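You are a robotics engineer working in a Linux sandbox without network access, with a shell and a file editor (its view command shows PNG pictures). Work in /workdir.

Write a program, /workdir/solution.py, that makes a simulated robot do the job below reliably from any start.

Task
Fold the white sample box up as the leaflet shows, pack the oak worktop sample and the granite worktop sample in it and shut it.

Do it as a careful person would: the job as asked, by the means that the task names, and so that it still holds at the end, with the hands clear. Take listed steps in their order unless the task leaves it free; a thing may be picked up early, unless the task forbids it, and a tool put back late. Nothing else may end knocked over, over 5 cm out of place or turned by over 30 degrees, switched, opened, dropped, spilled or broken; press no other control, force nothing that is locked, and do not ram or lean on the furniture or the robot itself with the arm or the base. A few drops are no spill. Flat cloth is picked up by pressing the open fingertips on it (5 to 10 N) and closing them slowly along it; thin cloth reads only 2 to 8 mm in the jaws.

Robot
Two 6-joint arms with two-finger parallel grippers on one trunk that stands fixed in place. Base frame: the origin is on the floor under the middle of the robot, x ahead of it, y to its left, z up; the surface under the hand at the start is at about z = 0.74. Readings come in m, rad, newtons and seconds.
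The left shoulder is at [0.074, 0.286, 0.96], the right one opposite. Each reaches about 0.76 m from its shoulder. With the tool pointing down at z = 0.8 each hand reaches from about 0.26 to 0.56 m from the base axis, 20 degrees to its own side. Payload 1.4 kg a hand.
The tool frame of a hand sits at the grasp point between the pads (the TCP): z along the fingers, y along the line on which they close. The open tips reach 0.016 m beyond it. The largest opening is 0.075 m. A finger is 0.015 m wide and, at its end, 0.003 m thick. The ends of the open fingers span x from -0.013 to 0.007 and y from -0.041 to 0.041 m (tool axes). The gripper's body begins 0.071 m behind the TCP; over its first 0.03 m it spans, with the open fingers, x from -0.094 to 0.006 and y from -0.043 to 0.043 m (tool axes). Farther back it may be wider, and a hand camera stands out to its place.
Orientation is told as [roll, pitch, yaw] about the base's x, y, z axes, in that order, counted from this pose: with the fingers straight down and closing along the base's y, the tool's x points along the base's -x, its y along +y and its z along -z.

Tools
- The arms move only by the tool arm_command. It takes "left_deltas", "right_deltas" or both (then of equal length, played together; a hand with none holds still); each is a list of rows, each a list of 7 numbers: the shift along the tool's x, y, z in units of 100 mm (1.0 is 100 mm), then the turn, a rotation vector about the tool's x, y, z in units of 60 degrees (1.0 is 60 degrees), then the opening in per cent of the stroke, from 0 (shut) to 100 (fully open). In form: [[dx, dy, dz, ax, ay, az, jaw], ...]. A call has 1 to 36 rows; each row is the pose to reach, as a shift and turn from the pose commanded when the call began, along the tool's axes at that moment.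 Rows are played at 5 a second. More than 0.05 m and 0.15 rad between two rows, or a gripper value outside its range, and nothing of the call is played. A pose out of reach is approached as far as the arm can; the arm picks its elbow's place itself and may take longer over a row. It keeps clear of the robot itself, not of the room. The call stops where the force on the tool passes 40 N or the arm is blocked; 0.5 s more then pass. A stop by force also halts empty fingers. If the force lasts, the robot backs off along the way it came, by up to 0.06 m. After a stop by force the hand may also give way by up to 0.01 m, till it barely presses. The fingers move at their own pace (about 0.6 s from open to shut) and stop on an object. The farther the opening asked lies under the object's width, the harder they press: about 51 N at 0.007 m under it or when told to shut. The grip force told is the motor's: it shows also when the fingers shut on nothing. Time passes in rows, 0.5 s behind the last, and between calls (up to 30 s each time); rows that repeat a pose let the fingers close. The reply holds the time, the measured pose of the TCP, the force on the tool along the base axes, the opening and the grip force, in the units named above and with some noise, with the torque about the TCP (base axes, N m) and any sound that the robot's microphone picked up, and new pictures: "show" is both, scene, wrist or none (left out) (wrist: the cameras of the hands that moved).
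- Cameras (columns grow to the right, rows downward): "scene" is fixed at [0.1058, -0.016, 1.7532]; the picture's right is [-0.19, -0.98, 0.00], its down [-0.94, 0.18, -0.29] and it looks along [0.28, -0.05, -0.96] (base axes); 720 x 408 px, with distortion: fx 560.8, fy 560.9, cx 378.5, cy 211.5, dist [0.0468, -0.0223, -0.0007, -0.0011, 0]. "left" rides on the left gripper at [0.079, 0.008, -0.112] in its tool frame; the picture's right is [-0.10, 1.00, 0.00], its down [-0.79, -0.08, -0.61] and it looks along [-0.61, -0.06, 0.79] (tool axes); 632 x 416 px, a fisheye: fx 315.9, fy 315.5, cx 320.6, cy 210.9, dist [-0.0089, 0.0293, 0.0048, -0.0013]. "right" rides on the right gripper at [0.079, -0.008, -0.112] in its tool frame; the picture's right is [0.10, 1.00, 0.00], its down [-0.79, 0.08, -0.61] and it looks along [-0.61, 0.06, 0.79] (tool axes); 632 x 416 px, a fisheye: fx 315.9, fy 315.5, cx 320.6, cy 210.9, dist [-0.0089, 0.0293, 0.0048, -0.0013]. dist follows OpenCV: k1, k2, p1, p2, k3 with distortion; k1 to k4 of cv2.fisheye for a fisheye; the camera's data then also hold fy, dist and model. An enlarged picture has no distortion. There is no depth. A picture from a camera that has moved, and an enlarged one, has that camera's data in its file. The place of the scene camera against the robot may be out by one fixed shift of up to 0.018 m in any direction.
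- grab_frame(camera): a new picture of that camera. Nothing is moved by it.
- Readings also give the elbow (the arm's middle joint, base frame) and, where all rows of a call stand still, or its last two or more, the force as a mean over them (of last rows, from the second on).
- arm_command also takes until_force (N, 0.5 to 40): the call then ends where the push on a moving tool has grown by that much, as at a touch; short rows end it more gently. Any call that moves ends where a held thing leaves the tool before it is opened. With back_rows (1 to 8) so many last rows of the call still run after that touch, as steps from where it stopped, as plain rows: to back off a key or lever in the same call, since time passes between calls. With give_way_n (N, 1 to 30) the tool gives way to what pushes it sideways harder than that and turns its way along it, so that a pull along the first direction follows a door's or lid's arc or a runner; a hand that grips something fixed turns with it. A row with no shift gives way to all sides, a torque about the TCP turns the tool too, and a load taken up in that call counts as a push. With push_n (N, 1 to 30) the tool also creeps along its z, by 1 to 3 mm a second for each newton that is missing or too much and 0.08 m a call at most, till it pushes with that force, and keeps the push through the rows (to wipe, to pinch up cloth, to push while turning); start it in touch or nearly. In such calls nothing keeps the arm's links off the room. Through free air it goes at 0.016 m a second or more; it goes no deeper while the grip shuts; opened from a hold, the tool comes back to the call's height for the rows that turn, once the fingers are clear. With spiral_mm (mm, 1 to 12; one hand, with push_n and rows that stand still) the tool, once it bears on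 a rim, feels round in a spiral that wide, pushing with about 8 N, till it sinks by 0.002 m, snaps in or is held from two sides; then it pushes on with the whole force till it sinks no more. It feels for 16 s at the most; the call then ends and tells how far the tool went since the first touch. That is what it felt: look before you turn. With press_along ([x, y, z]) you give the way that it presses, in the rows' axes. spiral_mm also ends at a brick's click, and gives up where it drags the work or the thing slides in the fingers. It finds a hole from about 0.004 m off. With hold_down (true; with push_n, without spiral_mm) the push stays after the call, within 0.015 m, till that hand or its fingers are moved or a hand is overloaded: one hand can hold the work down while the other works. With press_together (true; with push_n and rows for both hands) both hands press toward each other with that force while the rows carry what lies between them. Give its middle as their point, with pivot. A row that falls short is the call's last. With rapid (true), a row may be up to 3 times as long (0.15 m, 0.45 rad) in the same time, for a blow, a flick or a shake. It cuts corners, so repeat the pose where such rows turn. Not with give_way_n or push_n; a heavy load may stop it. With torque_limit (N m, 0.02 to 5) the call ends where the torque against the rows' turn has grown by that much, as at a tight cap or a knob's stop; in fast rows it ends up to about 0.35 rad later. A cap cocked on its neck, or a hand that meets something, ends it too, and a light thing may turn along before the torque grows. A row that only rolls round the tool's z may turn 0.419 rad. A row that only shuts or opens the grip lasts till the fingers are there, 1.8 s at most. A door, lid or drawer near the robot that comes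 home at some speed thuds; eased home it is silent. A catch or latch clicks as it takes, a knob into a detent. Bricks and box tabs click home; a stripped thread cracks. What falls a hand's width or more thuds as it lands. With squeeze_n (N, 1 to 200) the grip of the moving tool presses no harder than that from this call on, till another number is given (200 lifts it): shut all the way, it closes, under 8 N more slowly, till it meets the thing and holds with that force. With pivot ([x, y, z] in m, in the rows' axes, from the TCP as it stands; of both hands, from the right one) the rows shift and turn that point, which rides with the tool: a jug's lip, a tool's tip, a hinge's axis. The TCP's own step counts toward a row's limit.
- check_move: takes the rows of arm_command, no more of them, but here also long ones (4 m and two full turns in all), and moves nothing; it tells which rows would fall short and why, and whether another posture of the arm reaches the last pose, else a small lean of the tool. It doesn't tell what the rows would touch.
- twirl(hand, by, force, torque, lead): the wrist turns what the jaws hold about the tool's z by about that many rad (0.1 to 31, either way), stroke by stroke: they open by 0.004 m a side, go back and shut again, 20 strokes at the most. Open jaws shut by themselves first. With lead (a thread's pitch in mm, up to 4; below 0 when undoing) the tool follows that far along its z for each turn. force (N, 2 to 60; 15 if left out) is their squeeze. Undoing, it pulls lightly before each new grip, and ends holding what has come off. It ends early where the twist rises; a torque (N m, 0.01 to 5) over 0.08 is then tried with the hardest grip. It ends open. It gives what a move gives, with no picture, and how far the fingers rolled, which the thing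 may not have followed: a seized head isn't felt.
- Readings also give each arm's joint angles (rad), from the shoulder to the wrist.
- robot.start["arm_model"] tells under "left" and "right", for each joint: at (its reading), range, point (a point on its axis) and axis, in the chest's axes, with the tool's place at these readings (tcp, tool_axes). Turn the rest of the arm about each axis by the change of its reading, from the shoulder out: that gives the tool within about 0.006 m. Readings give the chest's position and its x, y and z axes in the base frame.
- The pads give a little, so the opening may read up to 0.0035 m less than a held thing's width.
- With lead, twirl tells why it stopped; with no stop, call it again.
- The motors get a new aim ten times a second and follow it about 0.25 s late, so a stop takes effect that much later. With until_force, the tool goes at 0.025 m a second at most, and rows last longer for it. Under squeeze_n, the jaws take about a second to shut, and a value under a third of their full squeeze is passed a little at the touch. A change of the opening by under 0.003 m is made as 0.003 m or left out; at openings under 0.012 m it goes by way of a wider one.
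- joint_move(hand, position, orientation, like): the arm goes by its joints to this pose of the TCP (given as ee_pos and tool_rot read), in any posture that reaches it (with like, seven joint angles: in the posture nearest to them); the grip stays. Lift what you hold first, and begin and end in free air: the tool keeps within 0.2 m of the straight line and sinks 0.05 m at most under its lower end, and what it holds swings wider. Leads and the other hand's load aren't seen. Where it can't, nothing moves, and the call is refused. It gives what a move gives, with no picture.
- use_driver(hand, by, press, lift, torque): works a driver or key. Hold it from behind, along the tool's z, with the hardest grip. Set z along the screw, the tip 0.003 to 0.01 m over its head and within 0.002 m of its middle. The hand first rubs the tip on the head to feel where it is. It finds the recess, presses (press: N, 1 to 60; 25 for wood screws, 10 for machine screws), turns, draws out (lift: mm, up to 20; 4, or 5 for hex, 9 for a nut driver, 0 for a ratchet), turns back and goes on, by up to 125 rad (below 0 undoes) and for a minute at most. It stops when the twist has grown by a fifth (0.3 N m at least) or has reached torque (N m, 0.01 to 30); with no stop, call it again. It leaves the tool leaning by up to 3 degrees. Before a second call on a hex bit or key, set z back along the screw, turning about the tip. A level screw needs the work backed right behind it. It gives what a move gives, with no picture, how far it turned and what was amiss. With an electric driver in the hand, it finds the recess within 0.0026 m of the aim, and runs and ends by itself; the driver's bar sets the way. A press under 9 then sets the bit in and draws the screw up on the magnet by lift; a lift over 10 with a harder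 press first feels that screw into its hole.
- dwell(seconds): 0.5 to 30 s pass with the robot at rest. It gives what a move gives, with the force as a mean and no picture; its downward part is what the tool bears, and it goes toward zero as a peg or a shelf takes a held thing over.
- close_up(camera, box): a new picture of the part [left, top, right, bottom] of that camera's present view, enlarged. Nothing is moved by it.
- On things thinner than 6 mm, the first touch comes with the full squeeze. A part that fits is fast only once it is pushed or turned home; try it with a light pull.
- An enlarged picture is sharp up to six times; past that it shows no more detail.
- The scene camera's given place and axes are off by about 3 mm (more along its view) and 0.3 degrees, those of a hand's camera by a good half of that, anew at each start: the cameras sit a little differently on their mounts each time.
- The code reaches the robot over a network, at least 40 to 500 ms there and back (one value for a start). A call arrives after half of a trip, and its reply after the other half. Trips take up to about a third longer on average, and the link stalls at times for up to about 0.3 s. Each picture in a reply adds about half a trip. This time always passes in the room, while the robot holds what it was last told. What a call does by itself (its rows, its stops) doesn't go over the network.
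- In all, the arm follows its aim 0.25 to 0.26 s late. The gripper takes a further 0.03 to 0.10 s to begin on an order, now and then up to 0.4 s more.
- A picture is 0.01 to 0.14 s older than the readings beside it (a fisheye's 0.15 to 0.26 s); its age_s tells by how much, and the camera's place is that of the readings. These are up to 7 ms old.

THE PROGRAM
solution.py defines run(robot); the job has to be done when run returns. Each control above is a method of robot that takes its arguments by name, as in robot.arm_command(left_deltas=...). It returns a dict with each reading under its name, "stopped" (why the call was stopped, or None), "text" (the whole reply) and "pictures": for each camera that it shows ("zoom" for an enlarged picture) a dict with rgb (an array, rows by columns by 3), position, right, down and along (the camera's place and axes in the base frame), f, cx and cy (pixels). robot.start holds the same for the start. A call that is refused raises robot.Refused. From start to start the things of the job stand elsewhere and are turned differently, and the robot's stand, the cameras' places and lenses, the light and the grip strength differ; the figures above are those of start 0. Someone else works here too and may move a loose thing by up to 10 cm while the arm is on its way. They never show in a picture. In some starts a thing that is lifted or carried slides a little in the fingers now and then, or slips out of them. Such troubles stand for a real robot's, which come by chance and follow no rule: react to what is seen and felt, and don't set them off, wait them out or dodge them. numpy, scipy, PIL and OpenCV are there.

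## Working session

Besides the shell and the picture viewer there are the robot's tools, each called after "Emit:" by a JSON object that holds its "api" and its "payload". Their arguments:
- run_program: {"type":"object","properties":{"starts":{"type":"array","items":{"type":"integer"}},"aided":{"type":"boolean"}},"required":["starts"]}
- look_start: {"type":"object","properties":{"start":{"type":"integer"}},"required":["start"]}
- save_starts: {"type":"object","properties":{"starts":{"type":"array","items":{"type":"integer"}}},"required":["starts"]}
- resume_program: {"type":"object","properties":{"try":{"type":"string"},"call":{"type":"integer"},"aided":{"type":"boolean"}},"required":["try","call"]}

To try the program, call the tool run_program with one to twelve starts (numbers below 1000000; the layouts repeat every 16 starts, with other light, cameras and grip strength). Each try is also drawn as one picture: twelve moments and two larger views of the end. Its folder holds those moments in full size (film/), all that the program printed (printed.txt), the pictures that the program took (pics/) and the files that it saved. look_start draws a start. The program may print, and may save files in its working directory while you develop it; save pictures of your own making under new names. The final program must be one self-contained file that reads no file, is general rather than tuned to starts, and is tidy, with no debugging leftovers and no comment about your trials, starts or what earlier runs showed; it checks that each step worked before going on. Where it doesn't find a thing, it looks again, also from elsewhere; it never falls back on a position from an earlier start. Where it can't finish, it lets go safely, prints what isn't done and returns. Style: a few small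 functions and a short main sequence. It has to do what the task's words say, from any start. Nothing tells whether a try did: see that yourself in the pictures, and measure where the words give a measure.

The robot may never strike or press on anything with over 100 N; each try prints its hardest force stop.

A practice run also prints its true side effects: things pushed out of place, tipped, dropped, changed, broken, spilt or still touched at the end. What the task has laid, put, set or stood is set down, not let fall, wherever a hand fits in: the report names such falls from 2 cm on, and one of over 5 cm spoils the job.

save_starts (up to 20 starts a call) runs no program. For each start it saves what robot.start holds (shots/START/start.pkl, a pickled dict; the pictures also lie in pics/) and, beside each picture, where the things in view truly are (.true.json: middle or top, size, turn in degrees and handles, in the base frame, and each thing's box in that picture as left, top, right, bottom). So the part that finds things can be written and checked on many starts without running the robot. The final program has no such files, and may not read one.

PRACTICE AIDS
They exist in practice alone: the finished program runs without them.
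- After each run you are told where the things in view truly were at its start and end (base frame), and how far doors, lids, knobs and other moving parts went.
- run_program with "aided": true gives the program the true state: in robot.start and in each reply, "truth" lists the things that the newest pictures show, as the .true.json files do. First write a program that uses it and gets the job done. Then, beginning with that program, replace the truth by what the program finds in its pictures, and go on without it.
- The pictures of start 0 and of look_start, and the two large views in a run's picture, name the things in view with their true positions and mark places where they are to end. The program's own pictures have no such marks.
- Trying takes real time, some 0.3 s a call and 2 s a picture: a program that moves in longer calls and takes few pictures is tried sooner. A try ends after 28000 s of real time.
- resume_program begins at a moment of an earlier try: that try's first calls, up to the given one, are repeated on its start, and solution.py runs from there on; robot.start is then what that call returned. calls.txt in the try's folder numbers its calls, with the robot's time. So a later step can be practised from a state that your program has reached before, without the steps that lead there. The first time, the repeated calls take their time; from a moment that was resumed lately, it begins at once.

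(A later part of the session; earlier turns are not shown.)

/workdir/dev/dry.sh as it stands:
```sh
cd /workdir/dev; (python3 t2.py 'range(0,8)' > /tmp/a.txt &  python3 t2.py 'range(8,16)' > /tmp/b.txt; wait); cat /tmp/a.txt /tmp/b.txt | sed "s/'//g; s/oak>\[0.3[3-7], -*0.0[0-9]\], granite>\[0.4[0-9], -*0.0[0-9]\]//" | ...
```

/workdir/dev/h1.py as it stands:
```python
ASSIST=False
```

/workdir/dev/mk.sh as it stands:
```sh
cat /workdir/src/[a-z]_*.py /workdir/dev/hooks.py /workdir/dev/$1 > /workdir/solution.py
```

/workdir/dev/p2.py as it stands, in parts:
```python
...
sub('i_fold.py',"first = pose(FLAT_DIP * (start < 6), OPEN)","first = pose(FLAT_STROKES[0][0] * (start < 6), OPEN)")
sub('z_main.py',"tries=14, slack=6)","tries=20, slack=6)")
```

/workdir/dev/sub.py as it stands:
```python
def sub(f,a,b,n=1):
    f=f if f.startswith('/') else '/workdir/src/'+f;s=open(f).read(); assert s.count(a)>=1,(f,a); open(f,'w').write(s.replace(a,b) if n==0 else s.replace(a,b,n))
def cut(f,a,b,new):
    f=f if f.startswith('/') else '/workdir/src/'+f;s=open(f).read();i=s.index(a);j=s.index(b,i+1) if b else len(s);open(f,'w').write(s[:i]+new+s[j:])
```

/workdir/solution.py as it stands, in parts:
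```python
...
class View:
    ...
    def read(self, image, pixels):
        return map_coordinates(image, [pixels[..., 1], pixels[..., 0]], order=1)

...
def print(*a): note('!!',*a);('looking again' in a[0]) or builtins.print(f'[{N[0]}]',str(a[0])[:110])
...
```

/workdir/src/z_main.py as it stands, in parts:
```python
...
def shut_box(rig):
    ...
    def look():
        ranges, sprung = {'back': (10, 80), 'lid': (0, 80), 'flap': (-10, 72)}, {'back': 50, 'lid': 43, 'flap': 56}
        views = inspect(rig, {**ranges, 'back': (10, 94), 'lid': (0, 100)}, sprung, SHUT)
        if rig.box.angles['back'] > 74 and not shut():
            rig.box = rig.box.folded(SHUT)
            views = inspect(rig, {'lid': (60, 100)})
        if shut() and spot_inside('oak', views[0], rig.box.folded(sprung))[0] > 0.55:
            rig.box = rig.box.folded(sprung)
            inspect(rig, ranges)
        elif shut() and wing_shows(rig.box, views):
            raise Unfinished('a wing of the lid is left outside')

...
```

```bash
cd /workdir/dev; cat > t1.py <<'E'
exec(open('sub.py').read())
sub('z_main.py',"'flap': (-10, 72)}","'flap': (-10, 80)}")
E
python3 t1.py; sh mk.sh h1.py; sh dry.sh | cut -c1-110; cd ..; cat src/[a-z]_*.py > solution.py; python3 -m pyflakes solution.py 2>/dev/null; python3 -c "import solution; print(solution.run)"; grep -c "truth\|pickle" solution.py
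```

```text
0 ok [oak>[0.41, 0.38], fold_ear:0.7, oak>[0.33, -0.03], granite>[0.4, -0.03]] 367 4281 11
1 ok [plan_stroke:0.8, granite>[0.45, -0.44], fold_ear:0.7, oak>[0.38, -0.03], granite>[0.45, -0.03]] 351 4020
2 ok [oak>[0.41, 0.48], granite>[0.45, -0.44], fold_ear:0.7, ] 369 4200 12
3 ok [oak>[0.41, 0.38], fold_ear:0.7, ] 343 4076 12
4 ok [plan_stroke:0.8, granite>[0.41, -0.46], fold_ear:0.7, oak>[0.33, -0.03], granite>[0.4, -0.03]] 362 4188 
5 ok [oak>[0.41, 0.38], fold_ear:0.7, ] 342 4089 10
6 ok [oak>[0.41, 0.38], fold_ear:0.7, ] 344 4068 10
7 ok [oak>[0.41, 0.38], granite>[0.41, -0.44], fold_ear:0.7, ] 355 4211 11
8 ok [plan_stroke:0.1, fold_ear:0.7, ] 340 4066 10
9 ok [NO plan_stroke, oak>[0.41, 0.38], fold_ear:0.7, ] 359 4251 11
10 ok [NO plan_stroke, oak>[0.41, 0.38], fold_ear:0.7, NO plan_stroke, ] 365 4200 12
11 ok [oak>[0.41, 0.38], fold_ear:0.7, ] 364 4210 12
12 ok [oak>[0.41, 0.44], fold_ear:0.7, oak>[0.41, 0.03], granite>[0.34, 0.03]] 356 4152 11
13 ok [NO plan_stroke, granite>[0.45, -0.44], fold_ear:0.7, oak>[0.32, -0.03], granite>[0.39, -0.03]] 365 4284
14 ok [granite>[0.41, -0.44], fold_ear:0.7, ] 359 4126 11
15 ok [granite>[0.41, -0.44], fold_ear:0.7, NO plan_carry, drag[ 0.6  0.2 90. ], plan_carry:0.3, ] 348 4083 11
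<function run at 0x7f32bd1431a0>
0
```

Emit:
{"api": "run_program", "payload": {"starts": [164,165,166,167,168,169,170,171,172,173,174,175], "aided": false}}

```text
start 164: the program ran to its end; ended at 1818 s after 529 calls; force stops 1, the hardest at 40 N; side effects: none; picture: runs/171_start164/film.png
truly, at the start (base frame, m): white sample box middle [0.323, -0.006, 0.741], turned 24.0 degrees; oak worktop sample middle [0.346, 0.401, 0.75], turned -22.0 degrees; white sample box inside top [0.323, -0.004, 0.743], turned 24.0 degrees; granite worktop sample middle [0.312, -0.41, 0.75], turned 91.0 degrees; white sample box back wall middle [0.282, 0.086, 0.741], turned to -0.0 degrees (shut 90.0, open 0.0); white sample box lid middle [0.242, 0.174, 0.741], turned to -0.0 degrees (shut 90.0, open 0.0); white sample box left back ear middle [0.181, 0.04, 0.741], turned to 0.0 degrees (shut 90.0, open 0.0); white sample box left lid wing middle [0.149, 0.135, 0.741], turned to 0.0 degrees (shut 90.0, open 0.0); white sample box right back ear middle [0.383, 0.132, 0.741], turned to 0.0 degrees (shut 90.0, open 0.0); white sample box right lid wing middle [0.333, 0.218, 0.741], turned to 0.0 degrees (shut 90.0, open 0.0); white sample box left side middle [0.222, -0.052, 0.741], turned to 0.0 degrees (shut 90.0, open 0.0); white sample box lid flap middle [0.205, 0.257, 0.741], turned to 0.0 degrees (shut 90.0, open 0.0); white sample box right side middle [0.425, 0.04, 0.741], turned to 0.0 degrees (shut 90.0, open 0.0); white sample box front wall middle [0.365, -0.098, 0.741], turned to -0.0 degrees (shut 90.0, open 0.0); white sample box left front ear middle [0.264, -0.145, 0.741], turned to -0.0 degrees (shut 90.0, open 0.0); white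 sample box wall top middle [0.376, -0.124, 0.741], turned to -0.0 degrees (shut 90.0, open 0.0)
truly, at the end (base frame, m): white sample box inside top [0.365, -0.03, 0.743], turned 4.0 degrees; white sample box wall top middle [0.369, -0.106, 0.791], turned to 90.3 degrees (shut 90.0, open 0.0); white sample box front wall middle [0.37, -0.109, 0.766], turned to 89.4 degrees (shut 90.0, open 0.0); white sample box inner wall middle [0.369, -0.102, 0.766], turned to 88.9 degrees (shut 90.0, open 0.0); white sample box left side middle [0.278, -0.038, 0.766], turned to 89.7 degrees (shut 90.0, open 0.0); white sample box left lid wing middle [0.282, -0.033, 0.768], turned to 87.9 degrees (shut 90.0, open 0.0); white sample box lid middle [0.364, -0.025, 0.787], turned to 95.1 degrees (shut 90.0, open 0.0); white sample box back wall middle [0.36, 0.045, 0.766], turned to 87.6 degrees (shut 90.0, open 0.0); white sample box right side middle [0.451, -0.027, 0.766], turned to 89.7 degrees (shut 90.0, open 0.0)
truly, parts that move: white sample box back wall turns from 90 (shut) to 0 (open) degrees: -0 at the start, -1.4 to 90.5 on the way, 87.6 at the end; white sample box lid turns from 90 (shut) to 0 (open) degrees: -0 at the start, -1.7 to 95.1 on the way, 95.1 at the end; white sample box left back ear turns from 90 (shut) to 0 (open) degrees: 0 at the start, -20.4 to 159.8 on the way, 89.4 at the end; white sample box left lid wing turns from 90 (shut) to 0 (open) degrees: 0 at the start, 0 to 90.7 on the way, 87.9 at the end; white sample box right back ear turns from 90 (shut) to 0 (open) degrees: 0 at the start, -15.9 to 153.3 on the way, 89.4 at the end; white sample box right lid wing turns from 90 (shut) to 0 (open) degrees: 0 at the start, 0 to 89.5 on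 the way, 88.7 at the end; white sample box left side turns from 90 (shut) to 0 (open) degrees: 0 at the start, 0 to 142 on the way, 89.7 at the end; white sample box lid flap turns from 90 (shut) to 0 (open) degrees: 0 at the start, 0 to 116.5 on the way, 84.6 at the end
fold the far side up: stopped in row 9 (right hand): the force on the tool passed its limit at 40 N (the readings are from after the stop); the commanded pose is now the measured one; looking again
lift the lid: the box is not as it was; looking again
The box is folded, packed and shut.

start 165: the program ran to its end; ended at 1846 s after 506 calls; force stops 1, the hardest at 40 N; side effects: none; picture: runs/171_start165/film.png
truly, at the start (base frame, m): white sample box middle [0.37, -0.143, 0.741], turned -14.0 degrees; oak worktop sample middle [0.457, 0.229, 0.75], turned -11.0 degrees; white sample box inside top [0.371, -0.142, 0.743], turned -14.0 degrees; granite worktop sample middle [0.442, -0.452, 0.75], turned 22.0 degrees; short pine block middle [0.5, 0.63, 0.91], turned -5.0 degrees; white sample box inner wall middle [0.331, -0.295, 0.741], turned to 0.0 degrees (shut 90.0, open 0.0); white sample box lid flap middle [0.442, 0.137, 0.741], turned to 0.0 degrees (shut 90.0, open 0.0); white sample box wall top middle [0.338, -0.268, 0.741], turned to -0.0 degrees (shut 90.0, open 0.0); white sample box left lid wing middle [0.322, 0.076, 0.741], turned to 0.0 degrees (shut 90.0, open 0.0); white sample box left front ear middle [0.237, -0.215, 0.741], turned to -0.0 degrees (shut 90.0, open 0.0); white sample box front wall middle [0.345, -0.241, 0.741], turned to -0.0 degrees (shut 90.0, open 0.0); white sample box lid middle [0.419, 0.048, 0.741], turned to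 0.0 degrees (shut 90.0, open 0.0); white sample box right front ear middle [0.452, -0.27, 0.741], turned to -0.0 degrees (shut 90.0, open 0.0); caliper slider middle [0.472, 0.794, 0.888], slid to 0.06 (shut 0.0, open 0.105)
truly, at the end (base frame, m): white sample box inside top [0.386, -0.039, 0.743], turned 3.0 degrees; white sample box wall top middle [0.39, -0.114, 0.79], turned to 91.0 degrees (shut 90.0, open 0.0); white sample box front wall middle [0.39, -0.117, 0.766], turned to 89.4 degrees (shut 90.0, open 0.0); white sample box inner wall middle [0.39, -0.11, 0.766], turned to 88.1 degrees (shut 90.0, open 0.0); short pine block middle [0.5, 0.63, 0.91], turned -5.0 degrees; white sample box left side middle [0.3, -0.045, 0.766], turned to 89.7 degrees (shut 90.0, open 0.0); white sample box left lid wing middle [0.303, -0.04, 0.768], turned to 87.9 degrees (shut 90.0, open 0.0); white sample box lid middle [0.386, -0.033, 0.787], turned to 95.1 degrees (shut 90.0, open 0.0); white sample box back wall middle [0.382, 0.037, 0.766], turned to 87.6 degrees (shut 90.0, open 0.0); white sample box right side middle [0.473, -0.036, 0.766], turned to 89.7 degrees (shut 90.0, open 0.0)
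truly, parts that move: white sample box inner wall turns from 90 (shut) to 0 (open) degrees: 0 at the start, -0.1 to 109.4 on the way, 88.1 at the end; white sample box lid flap turns from 90 (shut) to 0 (open) degrees: 0 at the start, 0 to 128.5 on the way, 84.6 at the end; white sample box wall top turns from 90 (shut) to 0 (open) degrees: -0 at the start, -0.1 to 98.3 on the way, 91 at the end; white sample box left lid wing turns from 90 (shut) to 0 (open) degrees: 0 at the start, 0 to 90.9 on the way, 87.9 at the end; white sample box left front ear turns from 90 (shut) to 0 (open) degrees: -0 at the start, -20.4 to 160.4 on the way, 89.6 at the end; white sample box front wall turns from 90 (shut) to 0 (open) degrees: -0 at the start, -0 to 90.6 on the way, 89.4 at the end; white sample box lid turns from 90 (shut) to 0 (open) degrees: 0 at the start, -0.5 to 95.1 on the way, 95.1 at the end; white sample box right front ear turns from 90 (shut) to 0 (open) degrees: -0 at the start, -15 to 157 on the way, 89.6 at the end
fold the near side up: stopped in row 23 (left hand): the force on the tool passed its limit at 40 N (the readings are from after the stop); the commanded pose is now the measured one; looking again
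The box is folded, packed and shut.

start 166: the program ran to its end; ended at 1959 s after 568 calls; force stops 0; side effects: none; picture: runs/171_start166/film.png
truly, at the start (base frame, m): white sample box middle [0.435, -0.169, 0.741], turned -9.0 degrees; oak worktop sample middle [0.495, 0.31, 0.75], turned -86.0 degrees; white sample box inside top [0.435, -0.167, 0.743], turned -9.0 degrees; granite worktop sample middle [0.557, -0.493, 0.75], turned 20.0 degrees; white sample box inner wall middle [0.409, -0.323, 0.741], turned to 0.0 degrees (shut 90.0, open 0.0); short pine block middle [0.55, 0.68, 0.91], turned -5.0 degrees; white sample box wall top middle [0.414, -0.296, 0.741], turned to -0.0 degrees (shut 90.0, open 0.0); white sample box left front ear middle [0.309, -0.252, 0.741], turned to -0.0 degrees (shut 90.0, open 0.0); white sample box front wall middle [0.418, -0.269, 0.741], turned to -0.0 degrees (shut 90.0, open 0.0); white sample box lid flap middle [0.481, 0.116, 0.741], turned to 0.0 degrees (shut 90.0, open 0.0); white sample box left lid wing middle [0.367, 0.045, 0.741], turned to 0.0 degrees (shut 90.0, open 0.0)
truly, at the end (base frame, m): white sample box inside top [0.403, -0.043, 0.743], turned 4.0 degrees; white sample box wall top middle [0.409, -0.118, 0.791], turned to 90.1 degrees (shut 90.0, open 0.0); white sample box front wall middle [0.409, -0.122, 0.766], turned to 89.4 degrees (shut 90.0, open 0.0); white sample box inner wall middle [0.409, -0.115, 0.766], turned to 89.0 degrees (shut 90.0, open 0.0); white sample box lid flap middle [0.409, -0.11, 0.764], turned to 84.6 degrees (shut 90.0, open 0.0); white sample box left side middle [0.317, -0.052, 0.766], turned to 89.7 degrees (shut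 90.0, open 0.0); white sample box left lid wing middle [0.321, -0.047, 0.768], turned to 87.9 degrees (shut 90.0, open 0.0); white sample box lid middle [0.403, -0.038, 0.787], turned to 95.1 degrees (shut 90.0, open 0.0); white sample box back wall middle [0.398, 0.032, 0.766], turned to 87.6 degrees (shut 90.0, open 0.0); short pine block middle [0.55, 0.68, 0.91], turned -5.0 degrees; white sample box right side middle [0.49, -0.039, 0.766], turned to 89.7 degrees (shut 90.0, open 0.0)
truly, parts that move: white sample box inner wall turns from 90 (shut) to 0 (open) degrees: 0 at the start, 0 to 110.7 on the way, 89 at the end; white sample box wall top turns from 90 (shut) to 0 (open) degrees: -0 at the start, -0.1 to 98 on the way, 90.1 at the end; white sample box left front ear turns from 90 (shut) to 0 (open) degrees: -0 at the start, -31.8 to 160.4 on the way, 89.6 at the end; white sample box front wall turns from 90 (shut) to 0 (open) degrees: -0 at the start, -0 to 90.5 on the way, 89.4 at the end; white sample box lid flap turns from 90 (shut) to 0 (open) degrees: 0 at the start, 0 to 124.6 on the way, 84.6 at the end; white sample box left lid wing turns from 90 (shut) to 0 (open) degrees: 0 at the start, 0 to 91.1 on the way, 87.9 at the end; white sample box left side turns from 90 (shut) to 0 (open) degrees: 0 at the start, 0 to 144.5 on the way, 89.7 at the end; white sample box right front ear turns from 90 (shut) to 0 (open) degrees: -0 at the start, -15.8 to 156.2 on the way, 89.6 at the end
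The box is folded, packed and shut.

start 167: the program ran to its end; ended at 1743 s after 501 calls; force stops 0; side effects: none; picture: runs/171_start167/film.png
truly, at the start (base frame, m): white sample box middle [0.421, -0.129, 0.741], turned 17.0 degrees; oak worktop sample middle [0.48, 0.339, 0.75], turned 66.0 degrees; white sample box inside top [0.42, -0.128, 0.743], turned 17.0 degrees; granite worktop sample middle [0.406, -0.371, 0.75], turned 137.0 degrees; white sample box left front ear middle [0.345, -0.26, 0.741], turned to -0.0 degrees (shut 90.0, open 0.0); white sample box front wall middle [0.45, -0.226, 0.741], turned to -0.0 degrees (shut 90.0, open 0.0); white sample box left side middle [0.314, -0.162, 0.741], turned to 0.0 degrees (shut 90.0, open 0.0); white sample box wall top middle [0.459, -0.253, 0.741], turned to -0.0 degrees (shut 90.0, open 0.0); white sample box inner wall middle [0.467, -0.279, 0.741], turned to 0.0 degrees (shut 90.0, open 0.0); white sample box left back ear middle [0.285, -0.065, 0.741], turned to 0.0 degrees (shut 90.0, open 0.0); white sample box right front ear middle [0.557, -0.195, 0.741], turned to -0.0 degrees (shut 90.0, open 0.0); white sample box back wall middle [0.391, -0.032, 0.741], turned to -0.0 degrees (shut 90.0, open 0.0); white sample box right side middle [0.527, -0.097, 0.741], turned to 0.0 degrees (shut 90.0, open 0.0); short pine block middle [0.55, 0.73, 0.91], turned -5.0 degrees; white sample box right back ear middle [0.497, 0.0, 0.741], turned to 0.0 degrees (shut 90.0, open 0.0); white sample box left lid wing middle [0.266, 0.033, 0.741], turned to 0.0 degrees (shut 90.0, open 0.0)
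truly, at the end (base frame, m): white sample box wall top middle [0.413, -0.104, 0.791], turned to 90.3 degrees (shut 90.0, open 0.0); white sample box front wall middle [0.413, -0.108, 0.766], turned to 89.4 degrees (shut 90.0, open 0.0); white sample box inner wall middle [0.412, -0.101, 0.766], turned to 88.9 degrees (shut 90.0, open 0.0); white sample box left side middle [0.32, -0.039, 0.766], turned to 89.7 degrees (shut 90.0, open 0.0); white sample box back wall middle [0.399, 0.046, 0.766], turned to 87.6 degrees (shut 90.0, open 0.0); white sample box lid middle [0.405, -0.024, 0.787], turned to 95.1 degrees (shut 90.0, open 0.0); white sample box right side middle [0.492, -0.023, 0.766], turned to 89.7 degrees (shut 90.0, open 0.0)
truly, parts that move: white sample box left front ear turns from 90 (shut) to 0 (open) degrees: -0 at the start, -19 to 160.6 on the way, 89.6 at the end; white sample box front wall turns from 90 (shut) to 0 (open) degrees: -0 at the start, -0 to 90.5 on the way, 89.4 at the end; white sample box left side turns from 90 (shut) to 0 (open) degrees: 0 at the start, 0 to 142.1 on the way, 89.7 at the end; white sample box wall top turns from 90 (shut) to 0 (open) degrees: -0 at the start, -0 to 98.2 on the way, 90.3 at the end; white sample box inner wall turns from 90 (shut) to 0 (open) degrees: 0 at the start, 0 to 109.7 on the way, 88.9 at the end; white sample box left back ear turns from 90 (shut) to 0 (open) degrees: 0 at the start, -19.1 to 161.2 on the way, 89.5 at the end; white sample box right front ear turns from 90 (shut) to 0 (open) degrees: -0 at the start, -13.5 to 158.2 on the way, 89.6 at the end; white sample box back wall turns from 90 (shut) to 0 (open) degrees: -0 at the start, -2.4 to 90.5 on the way, 87.6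 at the end
The box is folded, packed and shut.

start 168: the program ran to its end; ended at 1761 s after 496 calls; force stops 1, the hardest at 40 N; side effects: none; picture: runs/171_start168/film.png
truly, at the start (base frame, m): white sample box middle [0.435, -0.031, 0.741], turned 4.0 degrees; oak worktop sample middle [0.518, 0.355, 0.75], turned 154.0 degrees; white sample box inside top [0.435, -0.03, 0.743], turned 4.0 degrees; granite worktop sample middle [0.533, -0.407, 0.75], turned 36.0 degrees; white sample box left front ear middle [0.331, -0.141, 0.741], turned to -0.0 degrees (shut 90.0, open 0.0); white sample box left side middle [0.324, -0.039, 0.741], turned to 0.0 degrees (shut 90.0, open 0.0); white sample box front wall middle [0.442, -0.132, 0.741], turned to -0.0 degrees (shut 90.0, open 0.0); white sample box wall top middle [0.444, -0.16, 0.741], turned to -0.0 degrees (shut 90.0, open 0.0); white sample box inner wall middle [0.446, -0.188, 0.741], turned to 0.0 degrees (shut 90.0, open 0.0); white sample box left back ear middle [0.317, 0.061, 0.741], turned to 0.0 degrees (shut 90.0, open 0.0); white sample box back wall middle [0.428, 0.07, 0.741], turned to -0.0 degrees (shut 90.0, open 0.0); white sample box right front ear middle [0.553, -0.126, 0.741], turned to -0.0 degrees (shut 90.0, open 0.0); white sample box right side middle [0.546, -0.024, 0.741], turned to 0.0 degrees (shut 90.0, open 0.0); white sample box lid flap middle [0.415, 0.257, 0.741], turned to 0.0 degrees (shut 90.0, open 0.0); white sample box left lid wing middle [0.321, 0.162, 0.741], turned to 0.0 degrees (shut 90.0, open 0.0); white sample box right back ear middle [0.539, 0.077, 0.741], turned to 0.0 degrees (shut 90.0, open 0.0)
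truly, at the end (base frame, m): white sample box inside top [0.394, -0.039, 0.743], turned 4.0 degrees; white sample box wall top middle [0.399, -0.114, 0.791], turned to 90.0 degrees (shut 90.0, open 0.0); white sample box front wall middle [0.4, -0.117, 0.766], turned to 89.4 degrees (shut 90.0, open 0.0); white sample box inner wall middle [0.399, -0.11, 0.766], turned to 89.2 degrees (shut 90.0, open 0.0); white sample box left side middle [0.308, -0.047, 0.766], turned to 89.7 degrees (shut 90.0, open 0.0); white sample box left lid wing middle [0.312, -0.042, 0.768], turned to 88.9 degrees (shut 90.0, open 0.0); white sample box lid middle [0.394, -0.034, 0.787], turned to 95.1 degrees (shut 90.0, open 0.0); white sample box back wall middle [0.389, 0.037, 0.766], turned to 87.6 degrees (shut 90.0, open 0.0); white sample box right side middle [0.481, -0.035, 0.766], turned to 89.7 degrees (shut 90.0, open 0.0)
truly, parts that move: white sample box left front ear turns from 90 (shut) to 0 (open) degrees: -0 at the start, -25.1 to 160.9 on the way, 89.6 at the end; white sample box left side turns from 90 (shut) to 0 (open) degrees: 0 at the start, 0 to 143.2 on the way, 89.7 at the end; white sample box front wall turns from 90 (shut) to 0 (open) degrees: -0 at the start, -0 to 90.6 on the way, 89.4 at the end; white sample box wall top turns from 90 (shut) to 0 (open) degrees: -0 at the start, -0 to 98.1 on the way, 90 at the end; white sample box inner wall turns from 90 (shut) to 0 (open) degrees: 0 at the start, 0 to 109.2 on the way, 89.2 at the end; white sample box left back ear turns from 90 (shut) to 0 (open) degrees: 0 at the start, -25.3 to 160.9 on the way, 89.4 at the end; white sample box back wall turns from 90 (shut) to 0 (open) degrees: -0 at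 the start, -1.3 to 90.5 on the way, 87.6 at the end; white sample box right front ear turns from 90 (shut) to 0 (open) degrees: -0 at the start, -15.3 to 156.3 on the way, 89.6 at the end
The box is folded, packed and shut.

start 169: the program ran to its end; ended at 1975 s after 595 calls; force stops 0; side effects: none; picture: runs/171_start169/film.png
truly, at the start (base frame, m): white sample box middle [0.452, -0.148, 0.741], turned -2.0 degrees; oak worktop sample middle [0.483, 0.27, 0.75], turned 48.0 degrees; white sample box inside top [0.452, -0.147, 0.743], turned -2.0 degrees; granite worktop sample middle [0.45, -0.548, 0.75], turned -160.0 degrees; white sample box left front ear middle [0.338, -0.248, 0.741], turned to -0.0 degrees (shut 90.0, open 0.0); white sample box left side middle [0.341, -0.145, 0.741], turned to 0.0 degrees (shut 90.0, open 0.0); white sample box wall top middle [0.448, -0.277, 0.741], turned to -0.0 degrees (shut 90.0, open 0.0); white sample box front wall middle [0.449, -0.25, 0.741], turned to -0.0 degrees (shut 90.0, open 0.0); white sample box inner wall middle [0.448, -0.305, 0.741], turned to 0.0 degrees (shut 90.0, open 0.0); white sample box left back ear middle [0.344, -0.045, 0.741], turned to 0.0 degrees (shut 90.0, open 0.0); white sample box right front ear middle [0.56, -0.254, 0.741], turned to -0.0 degrees (shut 90.0, open 0.0); white sample box lid flap middle [0.46, 0.14, 0.741], turned to 0.0 degrees (shut 90.0, open 0.0); white sample box back wall middle [0.455, -0.047, 0.741], turned to -0.0 degrees (shut 90.0, open 0.0); white sample box right side middle [0.563, -0.151, 0.741], turned to 0.0 degrees (shut 90.0, open 0.0); white sample box left lid wing middle [0.357, 0.055, 0.741], turned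 to 0.0 degrees (shut 90.0, open 0.0); short pine block middle [0.6, 0.68, 0.91], turned -5.0 degrees
truly, at the end (base frame, m): white sample box inside top [0.396, -0.037, 0.743], turned 3.0 degrees; white sample box wall top middle [0.401, -0.112, 0.79], turned to 91.3 degrees (shut 90.0, open 0.0); white sample box front wall middle [0.401, -0.115, 0.766], turned to 89.4 degrees (shut 90.0, open 0.0); white sample box inner wall middle [0.401, -0.108, 0.766], turned to 87.8 degrees (shut 90.0, open 0.0); white sample box left side middle [0.31, -0.044, 0.766], turned to 89.7 degrees (shut 90.0, open 0.0); white sample box left lid wing middle [0.314, -0.039, 0.768], turned to 90.0 degrees (shut 90.0, open 0.0); white sample box lid middle [0.396, -0.032, 0.787], turned to 95.1 degrees (shut 90.0, open 0.0); white sample box back wall middle [0.392, 0.039, 0.766], turned to 87.6 degrees (shut 90.0, open 0.0); white sample box right side middle [0.483, -0.034, 0.766], turned to 89.7 degrees (shut 90.0, open 0.0)
truly, parts that move: white sample box left front ear turns from 90 (shut) to 0 (open) degrees: -0 at the start, -24.1 to 160.4 on the way, 89.6 at the end; white sample box left side turns from 90 (shut) to 0 (open) degrees: 0 at the start, 0 to 142.3 on the way, 89.7 at the end; white sample box wall top turns from 90 (shut) to 0 (open) degrees: -0 at the start, -0.1 to 98 on the way, 91.3 at the end; white sample box front wall turns from 90 (shut) to 0 (open) degrees: -0 at the start, -0 to 90.6 on the way, 89.4 at the end; white sample box inner wall turns from 90 (shut) to 0 (open) degrees: 0 at the start, 0 to 110.5 on the way, 87.8 at the end; white sample box left back ear turns from 90 (shut) to 0 (open) degrees: 0 at the start, -24.3 to 160.3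 on the way, 89.4 at the end; white sample box right front ear turns from 90 (shut) to 0 (open) degrees: -0 at the start, -17.4 to 157.4 on the way, 89.6 at the end; white sample box lid flap turns from 90 (shut) to 0 (open) degrees: 0 at the start, 0 to 131.2 on the way, 84.6 at the end
The box is folded, packed and shut.

start 170: the program ran to its end; ended at 1583 s after 461 calls; force stops 0; side effects: none; picture: runs/171_start170/film.png
truly, at the start (base frame, m): white sample box middle [0.489, -0.177, 0.741], turned -5.0 degrees; oak worktop sample middle [0.524, 0.298, 0.75], turned -67.0 degrees; white sample box inside top [0.489, -0.175, 0.743], turned -5.0 degrees; granite worktop sample middle [0.505, -0.484, 0.75], turned 158.0 degrees; white sample box left front ear middle [0.369, -0.269, 0.741], turned to -0.0 degrees (shut 90.0, open 0.0); white sample box inner wall middle [0.475, -0.333, 0.741], turned to 0.0 degrees (shut 90.0, open 0.0); white sample box wall top middle [0.478, -0.306, 0.741], turned to -0.0 degrees (shut 90.0, open 0.0); white sample box left side middle [0.378, -0.167, 0.741], turned to 0.0 degrees (shut 90.0, open 0.0); white sample box front wall middle [0.48, -0.278, 0.741], turned to -0.0 degrees (shut 90.0, open 0.0); white sample box left back ear middle [0.387, -0.067, 0.741], turned to 0.0 degrees (shut 90.0, open 0.0); short pine block middle [0.55, 0.68, 0.91], turned -5.0 degrees; white sample box right front ear middle [0.591, -0.289, 0.741], turned to -0.0 degrees (shut 90.0, open 0.0); white sample box back wall middle [0.498, -0.076, 0.741], turned to -0.0 degrees (shut 90.0, open 0.0); white sample box right side middle [0.6, -0.187, 0.741], turned to 0.0 degrees (shut 90.0, open 0.0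); white sample box lid flap middle [0.514, 0.111, 0.741], turned to 0.0 degrees (shut 90.0, open 0.0); white sample box left lid wing middle [0.406, 0.031, 0.741], turned to 0.0 degrees (shut 90.0, open 0.0)
truly, at the end (base frame, m): white sample box inside top [0.39, -0.033, 0.743], turned 3.0 degrees; white sample box wall top middle [0.395, -0.108, 0.79], turned to 90.9 degrees (shut 90.0, open 0.0); white sample box front wall middle [0.395, -0.111, 0.766], turned to 89.4 degrees (shut 90.0, open 0.0); white sample box inner wall middle [0.395, -0.104, 0.766], turned to 88.3 degrees (shut 90.0, open 0.0); white sample box left side middle [0.304, -0.04, 0.766], turned to 89.7 degrees (shut 90.0, open 0.0); white sample box left lid wing middle [0.308, -0.035, 0.768], turned to 89.8 degrees (shut 90.0, open 0.0); white sample box back wall middle [0.386, 0.043, 0.766], turned to 87.7 degrees (shut 90.0, open 0.0); white sample box lid middle [0.39, -0.028, 0.787], turned to 95.0 degrees (shut 90.0, open 0.0); short pine block middle [0.55, 0.68, 0.91], turned -5.0 degrees; white sample box right side middle [0.477, -0.029, 0.766], turned to 89.7 degrees (shut 90.0, open 0.0)
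truly, parts that move: white sample box left front ear turns from 90 (shut) to 0 (open) degrees: -0 at the start, -25.1 to 160.2 on the way, 89.6 at the end; white sample box inner wall turns from 90 (shut) to 0 (open) degrees: 0 at the start, 0 to 108.1 on the way, 88.3 at the end; white sample box wall top turns from 90 (shut) to 0 (open) degrees: -0 at the start, -0 to 98.2 on the way, 90.9 at the end; white sample box left side turns from 90 (shut) to 0 (open) degrees: 0 at the start, 0 to 143.2 on the way, 89.7 at the end; white sample box front wall turns from 90 (shut) to 0 (open) degrees: -0 at the start, -0 to 90.6 on the way, 89.4 at the end; white sample box left back ear turns from 90 (shut) to 0 (open) degrees: 0 at the start, -25.3 to 160.2 on the way, 89.4 at the end; white sample box right front ear turns from 90 (shut) to 0 (open) degrees: -0 at the start, -10 to 160 on the way, 89.6 at the end; white sample box back wall turns from 90 (shut) to 0 (open) degrees: -0 at the start, -1.2 to 90.5 on the way, 87.7 at the end
The box is folded, packed and shut.

start 171: the program ran to its end; ended at 1406 s after 461 calls; force stops 0; side effects: none; picture: runs/171_start171/film.png
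truly, at the start (base frame, m): white sample box middle [0.485, -0.135, 0.741], turned -10.0 degrees; oak worktop sample middle [0.39, 0.338, 0.75], turned 11.0 degrees; white sample box inside top [0.485, -0.133, 0.743], turned -10.0 degrees; granite worktop sample middle [0.592, -0.363, 0.75], turned -169.0 degrees; white sample box inner wall middle [0.458, -0.289, 0.741], turned to 0.0 degrees (shut 90.0, open 0.0); white sample box left front ear middle [0.358, -0.217, 0.741], turned to -0.0 degrees (shut 90.0, open 0.0); white sample box wall top middle [0.462, -0.262, 0.741], turned to -0.0 degrees (shut 90.0, open 0.0); white sample box front wall middle [0.467, -0.234, 0.741], turned to -0.0 degrees (shut 90.0, open 0.0); white sample box left lid wing middle [0.42, 0.08, 0.741], turned to 0.0 degrees (shut 90.0, open 0.0); white sample box lid flap middle [0.534, 0.15, 0.741], turned to 0.0 degrees (shut 90.0, open 0.0); short pine block middle [0.6, 0.73, 0.91], turned -5.0 degrees
truly, at the end (base frame, m): white sample box inside top [0.396, -0.045, 0.743], turned 1.0 degrees; white sample box wall top middle [0.398, -0.12, 0.79], turned to 90.9 degrees (shut 90.0, open 0.0); white sample box front wall middle [0.398, -0.124, 0.766], turned to 89.4 degrees (shut 90.0, open 0.0); white sample box inner wall middle [0.398, -0.117, 0.766], turned to 88.3 degrees (shut 90.0, open 0.0); white sample box lid flap middle [0.398, -0.112, 0.764], turned to 84.8 degrees (shut 90.0, open 0.0); white sample box left side middle [0.31, -0.049, 0.766], turned to 89.7 degrees (shut 90.0, open 0.0); white sample box left lid wing middle [0.314, -0.044, 0.768], turned to 88.6 degrees (shut 90.0, open 0.0); white sample box lid middle [0.396, -0.04, 0.787], turned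 to 94.9 degrees (shut 90.0, open 0.0); white sample box back wall middle [0.395, 0.031, 0.766], turned to 87.6 degrees (shut 90.0, open 0.0); white sample box right lid wing middle [0.478, -0.041, 0.768], turned to 90.2 degrees (shut 90.0, open 0.0); white sample box right side middle [0.483, -0.045, 0.766], turned to 89.7 degrees (shut 90.0, open 0.0)
truly, parts that move: white sample box inner wall turns from 90 (shut) to 0 (open) degrees: 0 at the start, 0 to 110.5 on the way, 88.3 at the end; white sample box left front ear turns from 90 (shut) to 0 (open) degrees: -0 at the start, -24.4 to 160.7 on the way, 89.6 at the end; white sample box wall top turns from 90 (shut) to 0 (open) degrees: -0 at the start, -0.2 to 96.5 on the way, 90.9 at the end; white sample box front wall turns from 90 (shut) to 0 (open) degrees: -0 at the start, -0 to 90.5 on the way, 89.4 at the end; white sample box left lid wing turns from 90 (shut) to 0 (open) degrees: 0 at the start, 0 to 90.4 on the way, 88.6 at the end; white sample box lid flap turns from 90 (shut) to 0 (open) degrees: 0 at the start, 0 to 127.3 on the way, 84.8 at the end; white sample box left side turns from 90 (shut) to 0 (open) degrees: 0 at the start, 0 to 142.7 on the way, 89.7 at the end; white sample box right front ear turns from 90 (shut) to 0 (open) degrees: -0 at the start, -10 to 155 on the way, 89.6 at the end
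The box is folded, packed and shut.

start 172: the program ran to its end; ended at 1620 s after 509 calls; force stops 0; side effects: none; picture: runs/171_start172/film.png
truly, at the start (base frame, m): white sample box middle [0.372, -0.007, 0.741], turned 157.0 degrees; oak worktop sample middle [0.372, 0.215, 0.75], turned -11.0 degrees; white sample box inside top [0.371, -0.009, 0.743], turned 157.0 degrees; granite worktop sample middle [0.293, -0.443, 0.75], turned 84.0 degrees; white sample box lid middle [0.296, -0.19, 0.741], turned to 0.0 degrees (shut 90.0, open 0.0); white sample box left lid wing middle [0.388, -0.231, 0.741], turned to 0.0 degrees (shut 90.0, open 0.0); white sample box lid flap middle [0.261, -0.274, 0.741], turned to 0.0 degrees (shut 90.0, open 0.0); white sample box back wall middle [0.333, -0.101, 0.741], turned to -0.0 degrees (shut 90.0, open 0.0); white sample box left back ear middle [0.436, -0.143, 0.741], turned to 0.0 degrees (shut 90.0, open 0.0); white sample box right lid wing middle [0.202, -0.154, 0.741], turned to 0.0 degrees (shut 90.0, open 0.0); white sample box right back ear middle [0.231, -0.058, 0.741], turned to 0.0 degrees (shut 90.0, open 0.0); white sample box left side middle [0.475, -0.05, 0.741], turned to -0.0 degrees (shut 90.0, open 0.0); white sample box right side middle [0.269, 0.035, 0.741], turned to 0.0 degrees (shut 90.0, open 0.0); leaflet middle [0.647, -0.157, 0.873], turned -95.0 degrees; short pine block middle [0.5, 0.68, 0.91], turned -5.0 degrees; white sample box front wall middle [0.411, 0.086, 0.741], turned to -0.0 degrees (shut 90.0, open 0.0)
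truly, at the end (base frame, m): white sample box inside top [0.377, 0.031, 0.743], turned 174.0 degrees; white sample box wall top middle [0.384, 0.106, 0.79], turned to 90.7 degrees (shut 90.0, open 0.0); white sample box front wall middle [0.385, 0.109, 0.766], turned to 89.4 degrees (shut 90.0, open 0.0); white sample box inner wall middle [0.384, 0.102, 0.766], turned to 88.5 degrees (shut 90.0, open 0.0); white sample box lid flap middle [0.384, 0.097, 0.764], turned to 84.6 degrees (shut 90.0, open 0.0); white sample box right side middle [0.291, 0.042, 0.766], turned to 89.7 degrees (shut 90.0, open 0.0); white sample box right lid wing middle [0.294, 0.036, 0.768], turned to 88.5 degrees (shut 90.0, open 0.0); short pine block middle [0.5, 0.68, 0.91], turned -5.0 degrees; white sample box lid middle [0.376, 0.026, 0.787], turned to 95.1 degrees (shut 90.0, open 0.0); white sample box back wall middle [0.369, -0.045, 0.766], turned to 87.6 degrees (shut 90.0, open 0.0); white sample box left side middle [0.463, 0.024, 0.766], turned to 89.7 degrees (shut 90.0, open 0.0); leaflet middle [0.647, -0.157, 0.873], turned -95.0 degrees
truly, parts that move: white sample box lid turns from 90 (shut) to 0 (open) degrees: 0 at the start, -0.5 to 95.1 on the way, 95.1 at the end; white sample box left lid wing turns from 90 (shut) to 0 (open) degrees: 0 at the start, 0 to 88.8 on the way, 87.9 at the end; white sample box lid flap turns from 90 (shut) to 0 (open) degrees: 0 at the start, 0 to 131.6 on the way, 84.6 at the end; white sample box back wall turns from 90 (shut) to 0 (open) degrees: -0 at the start, -1.2 to 90.5 on the way, 87.6 at the end; white sample box left back ear turns from 90 (shut) to 0 (open) degrees: 0 at the start, -13.3 to 156.8 on the way, 89.5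 at the end; white sample box right lid wing turns from 90 (shut) to 0 (open) degrees: 0 at the start, 0 to 90.4 on the way, 88.5 at the end; white sample box right back ear turns from 90 (shut) to 0 (open) degrees: 0 at the start, -18.8 to 158.4 on the way, 89.4 at the end; white sample box left side turns from 90 (shut) to 0 (open) degrees: -0 at the start, -0 to 140.7 on the way, 89.7 at the end
The box is folded, packed and shut.

start 173: the program ran to its end; ended at 2624 s after 753 calls; force stops 1, the hardest at 40 N; side effects: none; picture: runs/171_start173/film.png
truly, at the start (base frame, m): white sample box middle [0.334, -0.074, 0.741], turned 2.0 degrees; oak worktop sample middle [0.442, 0.379, 0.75], turned 140.0 degrees; white sample box inside top [0.334, -0.072, 0.743], turned 2.0 degrees; granite worktop sample middle [0.476, -0.39, 0.75], turned 40.0 degrees; short pine block middle [0.45, 0.73, 0.91], turned -5.0 degrees; white sample box lid flap middle [0.322, 0.215, 0.741], turned to 0.0 degrees (shut 90.0, open 0.0); white sample box inner wall middle [0.34, -0.23, 0.741], turned to 0.0 degrees (shut 90.0, open 0.0); white sample box wall top middle [0.339, -0.203, 0.741], turned to -0.0 degrees (shut 90.0, open 0.0); caliper slider middle [0.422, 0.894, 0.888], slid to 0.06 (shut 0.0, open 0.105); white sample box right lid wing middle [0.426, 0.131, 0.741], turned to 0.0 degrees (shut 90.0, open 0.0); white sample box lid middle [0.326, 0.123, 0.741], turned to 0.0 degrees (shut 90.0, open 0.0); white sample box front wall middle [0.338, -0.175, 0.741], turned to -0.0 degrees (shut 90.0, open 0.0); white sample box left front ear middle [0.227, -0.181, 0.741], turned to -0.0 degrees (shut 90.0, open 0.0); white sample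 box left lid wing middle [0.225, 0.122, 0.741], turned to 0.0 degrees (shut 90.0, open 0.0)
truly, at the end (base frame, m): white sample box middle [0.327, -0.092, 0.741], turned 5.0 degrees; oak worktop sample middle [0.285, -0.074, 0.753], turned 95.0 degrees; white sample box inside top [0.327, -0.09, 0.743], turned 5.0 degrees; granite worktop sample middle [0.359, -0.077, 0.753], turned 97.0 degrees; white sample box wall top middle [0.333, -0.165, 0.791], turned to 89.8 degrees (shut 90.0, open 0.0); white sample box front wall middle [0.333, -0.169, 0.766], turned to 89.4 degrees (shut 90.0, open 0.0); white sample box inner wall middle [0.333, -0.161, 0.766], turned to 89.4 degrees (shut 90.0, open 0.0); white sample box lid flap middle [0.315, 0.059, 0.927], turned to 55.4 degrees (shut 90.0, open 0.0); white sample box left side middle [0.241, -0.099, 0.766], turned to 89.3 degrees (shut 90.0, open 0.0); white sample box lid middle [0.316, 0.044, 0.844], turned to 21.0 degrees (shut 90.0, open 0.0); white sample box left lid wing middle [0.236, 0.021, 0.854], turned to 91.9 degrees (shut 90.0, open 0.0); white sample box right side middle [0.414, -0.085, 0.766], turned to 89.2 degrees (shut 90.0, open 0.0); white sample box right lid wing middle [0.404, 0.036, 0.854], turned to 75.5 degrees (shut 90.0, open 0.0); white sample box left back ear middle [0.262, -0.023, 0.766], turned to 87.6 degrees (shut 90.0, open 0.0); white sample box right back ear middle [0.38, -0.013, 0.766], turned to 86.7 degrees (shut 90.0, open 0.0); white sample box back wall middle [0.32, 0.001, 0.76], turned to 47.2 degrees (shut 90.0, open 0.0)
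truly, parts that move: white sample box lid flap turns from 90 (shut) to 0 (open) degrees: 0 at the start, 0 to 86.6 on the way, 55.4 at the end; white sample box inner wall turns from 90 (shut) to 0 (open) degrees: 0 at the start, 0 to 109.5 on the way, 89.4 at the end; white sample box wall top turns from 90 (shut) to 0 (open) degrees: -0 at the start, -0 to 97.9 on the way, 89.8 at the end; caliper slider slides from 0 (shut) to 105 (open) mm: 60 at the start, 60 to 60 on the way, 60 at the end; white sample box right lid wing turns from 90 (shut) to 0 (open) degrees: 0 at the start, 0 to 90.3 on the way, 75.5 at the end; white sample box lid turns from 90 (shut) to 0 (open) degrees: 0 at the start, -0.8 to 41.6 on the way, 21 at the end; white sample box front wall turns from 90 (shut) to 0 (open) degrees: -0 at the start, -0 to 90.6 on the way, 89.4 at the end; white sample box left front ear turns from 90 (shut) to 0 (open) degrees: -0 at the start, -18.4 to 160.5 on the way, 89.6 at the end
fold the far side up: stopped in row 22 (right hand): the force on the tool passed its limit at 40 N (the readings are from after the stop); the commanded pose is now the measured one; looking again
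lift the lid: the box is not as it was; looking again
pack the oak sample: the sample is not in the fingers; looking again
shut the lid: a pose is out of reach; looking again
shut the lid: the lid did not come down; looking again
shut the lid: the lid did not come down; looking again
shut the lid: the lid did not come down; looking again
shut the lid: the lid did not come down; looking again
shut the lid: the lid did not come down; looking again
Not finished: could not shut the lid.

start 174: the program ran to its end; ended at 1714 s after 494 calls; force stops 0; side effects: none; picture: runs/171_start174/film.png
truly, at the start (base frame, m): white sample box middle [0.458, 0.014, 0.741], turned 32.0 degrees; oak worktop sample middle [0.394, 0.396, 0.75], turned 167.0 degrees; white sample box inside top [0.457, 0.016, 0.743], turned 32.0 degrees; granite worktop sample middle [0.455, -0.303, 0.75], turned -41.0 degrees; white sample box left side middle [0.363, -0.044, 0.741], turned to 0.0 degrees (shut 90.0, open 0.0); white sample box left front ear middle [0.417, -0.131, 0.741], turned to -0.0 degrees (shut 90.0, open 0.0); white sample box left lid wing middle [0.267, 0.132, 0.741], turned to 0.0 degrees (shut 90.0, open 0.0); white sample box lid middle [0.354, 0.182, 0.741], turned to -0.0 degrees (shut 90.0, open 0.0); white sample box left back ear middle [0.31, 0.042, 0.741], turned to 0.0 degrees (shut 90.0, open 0.0); white sample box back wall middle [0.404, 0.1, 0.741], turned to -0.0 degrees (shut 90.0, open 0.0); white sample box lid flap middle [0.306, 0.26, 0.741], turned to 0.0 degrees (shut 90.0, open 0.0); white sample box right lid wing middle [0.438, 0.238, 0.741], turned to 0.0 degrees (shut 90.0, open 0.0); white sample box front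 wall middle [0.511, -0.072, 0.741], turned to -0.0 degrees (shut 90.0, open 0.0); white sample box wall top middle [0.525, -0.096, 0.741], turned to -0.0 degrees (shut 90.0, open 0.0); white sample box right back ear middle [0.499, 0.158, 0.741], turned to 0.0 degrees (shut 90.0, open 0.0); white sample box inner wall middle [0.54, -0.119, 0.741], turned to -0.0 degrees (shut 90.0, open 0.0)
truly, at the end (base frame, m): white sample box inside top [0.402, -0.044, 0.743], turned 3.0 degrees; white sample box wall top middle [0.405, -0.119, 0.791], turned to 90.4 degrees (shut 90.0, open 0.0); white sample box front wall middle [0.406, -0.123, 0.766], turned to 89.4 degrees (shut 90.0, open 0.0); white sample box inner wall middle [0.405, -0.116, 0.766], turned to 88.8 degrees (shut 90.0, open 0.0); white sample box left side middle [0.315, -0.05, 0.766], turned to 89.7 degrees (shut 90.0, open 0.0); white sample box left lid wing middle [0.32, -0.045, 0.768], turned to 91.9 degrees (shut 90.0, open 0.0); white sample box lid middle [0.401, -0.039, 0.787], turned to 95.0 degrees (shut 90.0, open 0.0); white sample box back wall middle [0.398, 0.031, 0.766], turned to 87.6 degrees (shut 90.0, open 0.0); white sample box right side middle [0.488, -0.042, 0.766], turned to 89.7 degrees (shut 90.0, open 0.0)
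truly, parts that move: white sample box left side turns from 90 (shut) to 0 (open) degrees: 0 at the start, 0 to 142.1 on the way, 89.7 at the end; white sample box left front ear turns from 90 (shut) to 0 (open) degrees: -0 at the start, -21.1 to 160.6 on the way, 89.6 at the end; white sample box left lid wing turns from 90 (shut) to 0 (open) degrees: 0 at the start, 0 to 93.1 on the way, 91.9 at the end; white sample box lid turns from 90 (shut) to 0 (open) degrees: -0 at the start, -0.6 to 95 on the way, 95 at the end; white sample box left back ear turns from 90 (shut) to 0 (open) degrees: 0 at the start, -21.3 to 161.8 on the way, 89.4 at the end; white sample box back wall turns from 90 (shut) to 0 (open) degrees: -0 at the start, -2.1 to 90.5 on the way, 87.6 at the end; white sample box lid flap turns from 90 (shut) to 0 (open) degrees: 0 at the start, 0 to 127.5 on the way, 84.6 at the end; white sample box right lid wing turns from 90 (shut) to 0 (open) degrees: 0 at the start, 0 to 88 on the way, 87.9 at the end
The box is folded, packed and shut.

start 175: the program ran to its end; ended at 1520 s after 473 calls; force stops 0; side effects: none; picture: runs/171_start175/film.png
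truly, at the start (base frame, m): white sample box middle [0.437, -0.079, 0.741], turned 35.0 degrees; oak worktop sample middle [0.639, 0.2, 0.75], turned 90.0 degrees; white sample box inside top [0.436, -0.077, 0.743], turned 35.0 degrees; granite worktop sample middle [0.379, -0.385, 0.75], turned -175.0 degrees; white sample box left front ear middle [0.405, -0.226, 0.741], turned to -0.0 degrees (shut 90.0, open 0.0); white sample box left side middle [0.346, -0.142, 0.741], turned to 0.0 degrees (shut 90.0, open 0.0); white sample box front wall middle [0.495, -0.162, 0.741], turned to -0.0 degrees (shut 90.0, open 0.0); white sample box wall top middle [0.511, -0.185, 0.741], turned to -0.0 degrees (shut 90.0, open 0.0); white sample box inner wall middle [0.527, -0.207, 0.741], turned to -0.0 degrees (shut 90.0, open 0.0); white sample box left back ear middle [0.289, -0.059, 0.741], turned to 0.0 degrees (shut 90.0, open 0.0); short pine block middle [0.55, 0.68, 0.91], turned -5.0 degrees; white sample box back wall middle [0.379, 0.004, 0.741], turned to -0.0 degrees (shut 90.0, open 0.0); white sample box right front ear middle [0.587, -0.099, 0.741], turned to -0.0 degrees (shut 90.0, open 0.0); white sample box left lid wing middle [0.24, 0.028, 0.741], turned to 0.0 degrees (shut 90.0, open 0.0); white sample box right side middle [0.528, -0.015, 0.741], turned to 0.0 degrees (shut 90.0, open 0.0); white sample box lid flap middle [0.272, 0.158, 0.741], turned to 0.0 degrees (shut 90.0, open 0.0)
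truly, at the end (base frame, m): white sample box inside top [0.4, -0.025, 0.743], turned 4.0 degrees; white sample box wall top middle [0.406, -0.1, 0.791], turned to 90.3 degrees (shut 90.0, open 0.0); white sample box front wall middle [0.406, -0.103, 0.766], turned to 89.4 degrees (shut 90.0, open 0.0); white sample box inner wall middle [0.406, -0.096, 0.766], turned to 88.8 degrees (shut 90.0, open 0.0); white sample box left side middle [0.314, -0.033, 0.766], turned to 89.7 degrees (shut 90.0, open 0.0); white sample box left lid wing middle [0.318, -0.028, 0.768], turned to 89.1 degrees (shut 90.0, open 0.0); white sample box back wall middle [0.395, 0.051, 0.766], turned to 87.8 degrees (shut 90.0, open 0.0); white sample box lid middle [0.4, -0.02, 0.787], turned to 94.8 degrees (shut 90.0, open 0.0); short pine block middle [0.55, 0.68, 0.91], turned -5.0 degrees; white sample box right side middle [0.487, -0.02, 0.766], turned to 89.7 degrees (shut 90.0, open 0.0)
truly, parts that move: white sample box left front ear turns from 90 (shut) to 0 (open) degrees: -0 at the start, -18.9 to 160.4 on the way, 89.6 at the end; white sample box left side turns from 90 (shut) to 0 (open) degrees: 0 at the start, 0 to 142 on the way, 89.7 at the end; white sample box front wall turns from 90 (shut) to 0 (open) degrees: -0 at the start, -0 to 90.6 on the way, 89.4 at the end; white sample box wall top turns from 90 (shut) to 0 (open) degrees: -0 at the start, -0 to 98.2 on the way, 90.3 at the end; white sample box inner wall turns from 90 (shut) to 0 (open) degrees: -0 at the start, -0 to 110.3 on the way, 88.8 at the end; white sample box left back ear turns from 90 (shut) to 0 (open) degrees: 0 at the start, -19.1 to 159.5 on the way, 89.4 at the end; white sample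 box back wall turns from 90 (shut) to 0 (open) degrees: -0 at the start, -1.1 to 90.5 on the way, 87.8 at the end; white sample box right front ear turns from 90 (shut) to 0 (open) degrees: -0 at the start, -13.9 to 150.5 on the way, 89.6 at the end
The box is folded, packed and shut.
```

```bash
cd /workdir; cp solution.py dev/good_171.py; ls runs/171_start173/pics | wc -l; ls runs/171_start173/pics | grep png | tail -42 | tr '\n' ' '; ls runs/171_start173/film; sed -n '/^def work_place/,/^def /p' src/*.py | head -8; sed -n '/^def plan_carry/,/^def check_packing/p' src/k_samples.py | grep -n "nudge" 
```

```text
448
596_right.png 597_left.png 599_right.png 604_right.png 605_left.png 607_right.png 630_right.png 631_left.png 634_left.png 637_right.png 640_right.png 645_right.png 646_left.png 648_right.png 671_right.png 672_left.png 677_left.png 681_right.png 683_right.png 688_right.png 689_left.png 691_right.png 716_right.png 717_left.png 721_left.png 725_right.png 728_right.png 733_right.png 734_left.png 736_right.png 760_right.png 761_left.png 765_left.png 770_right.png 772_right.png 777_right.png 778_left.png 780_right.png 804_right.png 805_left.png 810_left.png 814_right.png 00_0s.png
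01_61s.png
02_118s.png
03_206s.png
04_371s.png
05_602s.png
06_931s.png
07_1213s.png
08_1502s.png
09_1759s.png
10_2164s.png
11_2624s.png
def work_place(rig):
    """The box at the place where both hands can best work on it."""
    edge, foot, side = rig.table_edge, rig.leaflet[0], rig.box.lid_side
    room = 0.182 if rig.box.angles['near side'] > 70 else 0.15
    x = min(np.interp(edge, (0.3, 0.32, 0.36), (0.395, 0.41, 0.425)), foot - room)
    if rig.box.angles['far side'] < 70 < rig.box.angles['near side']:
        x = min(x, 0.37)
    if rig.near_wing_due:
```

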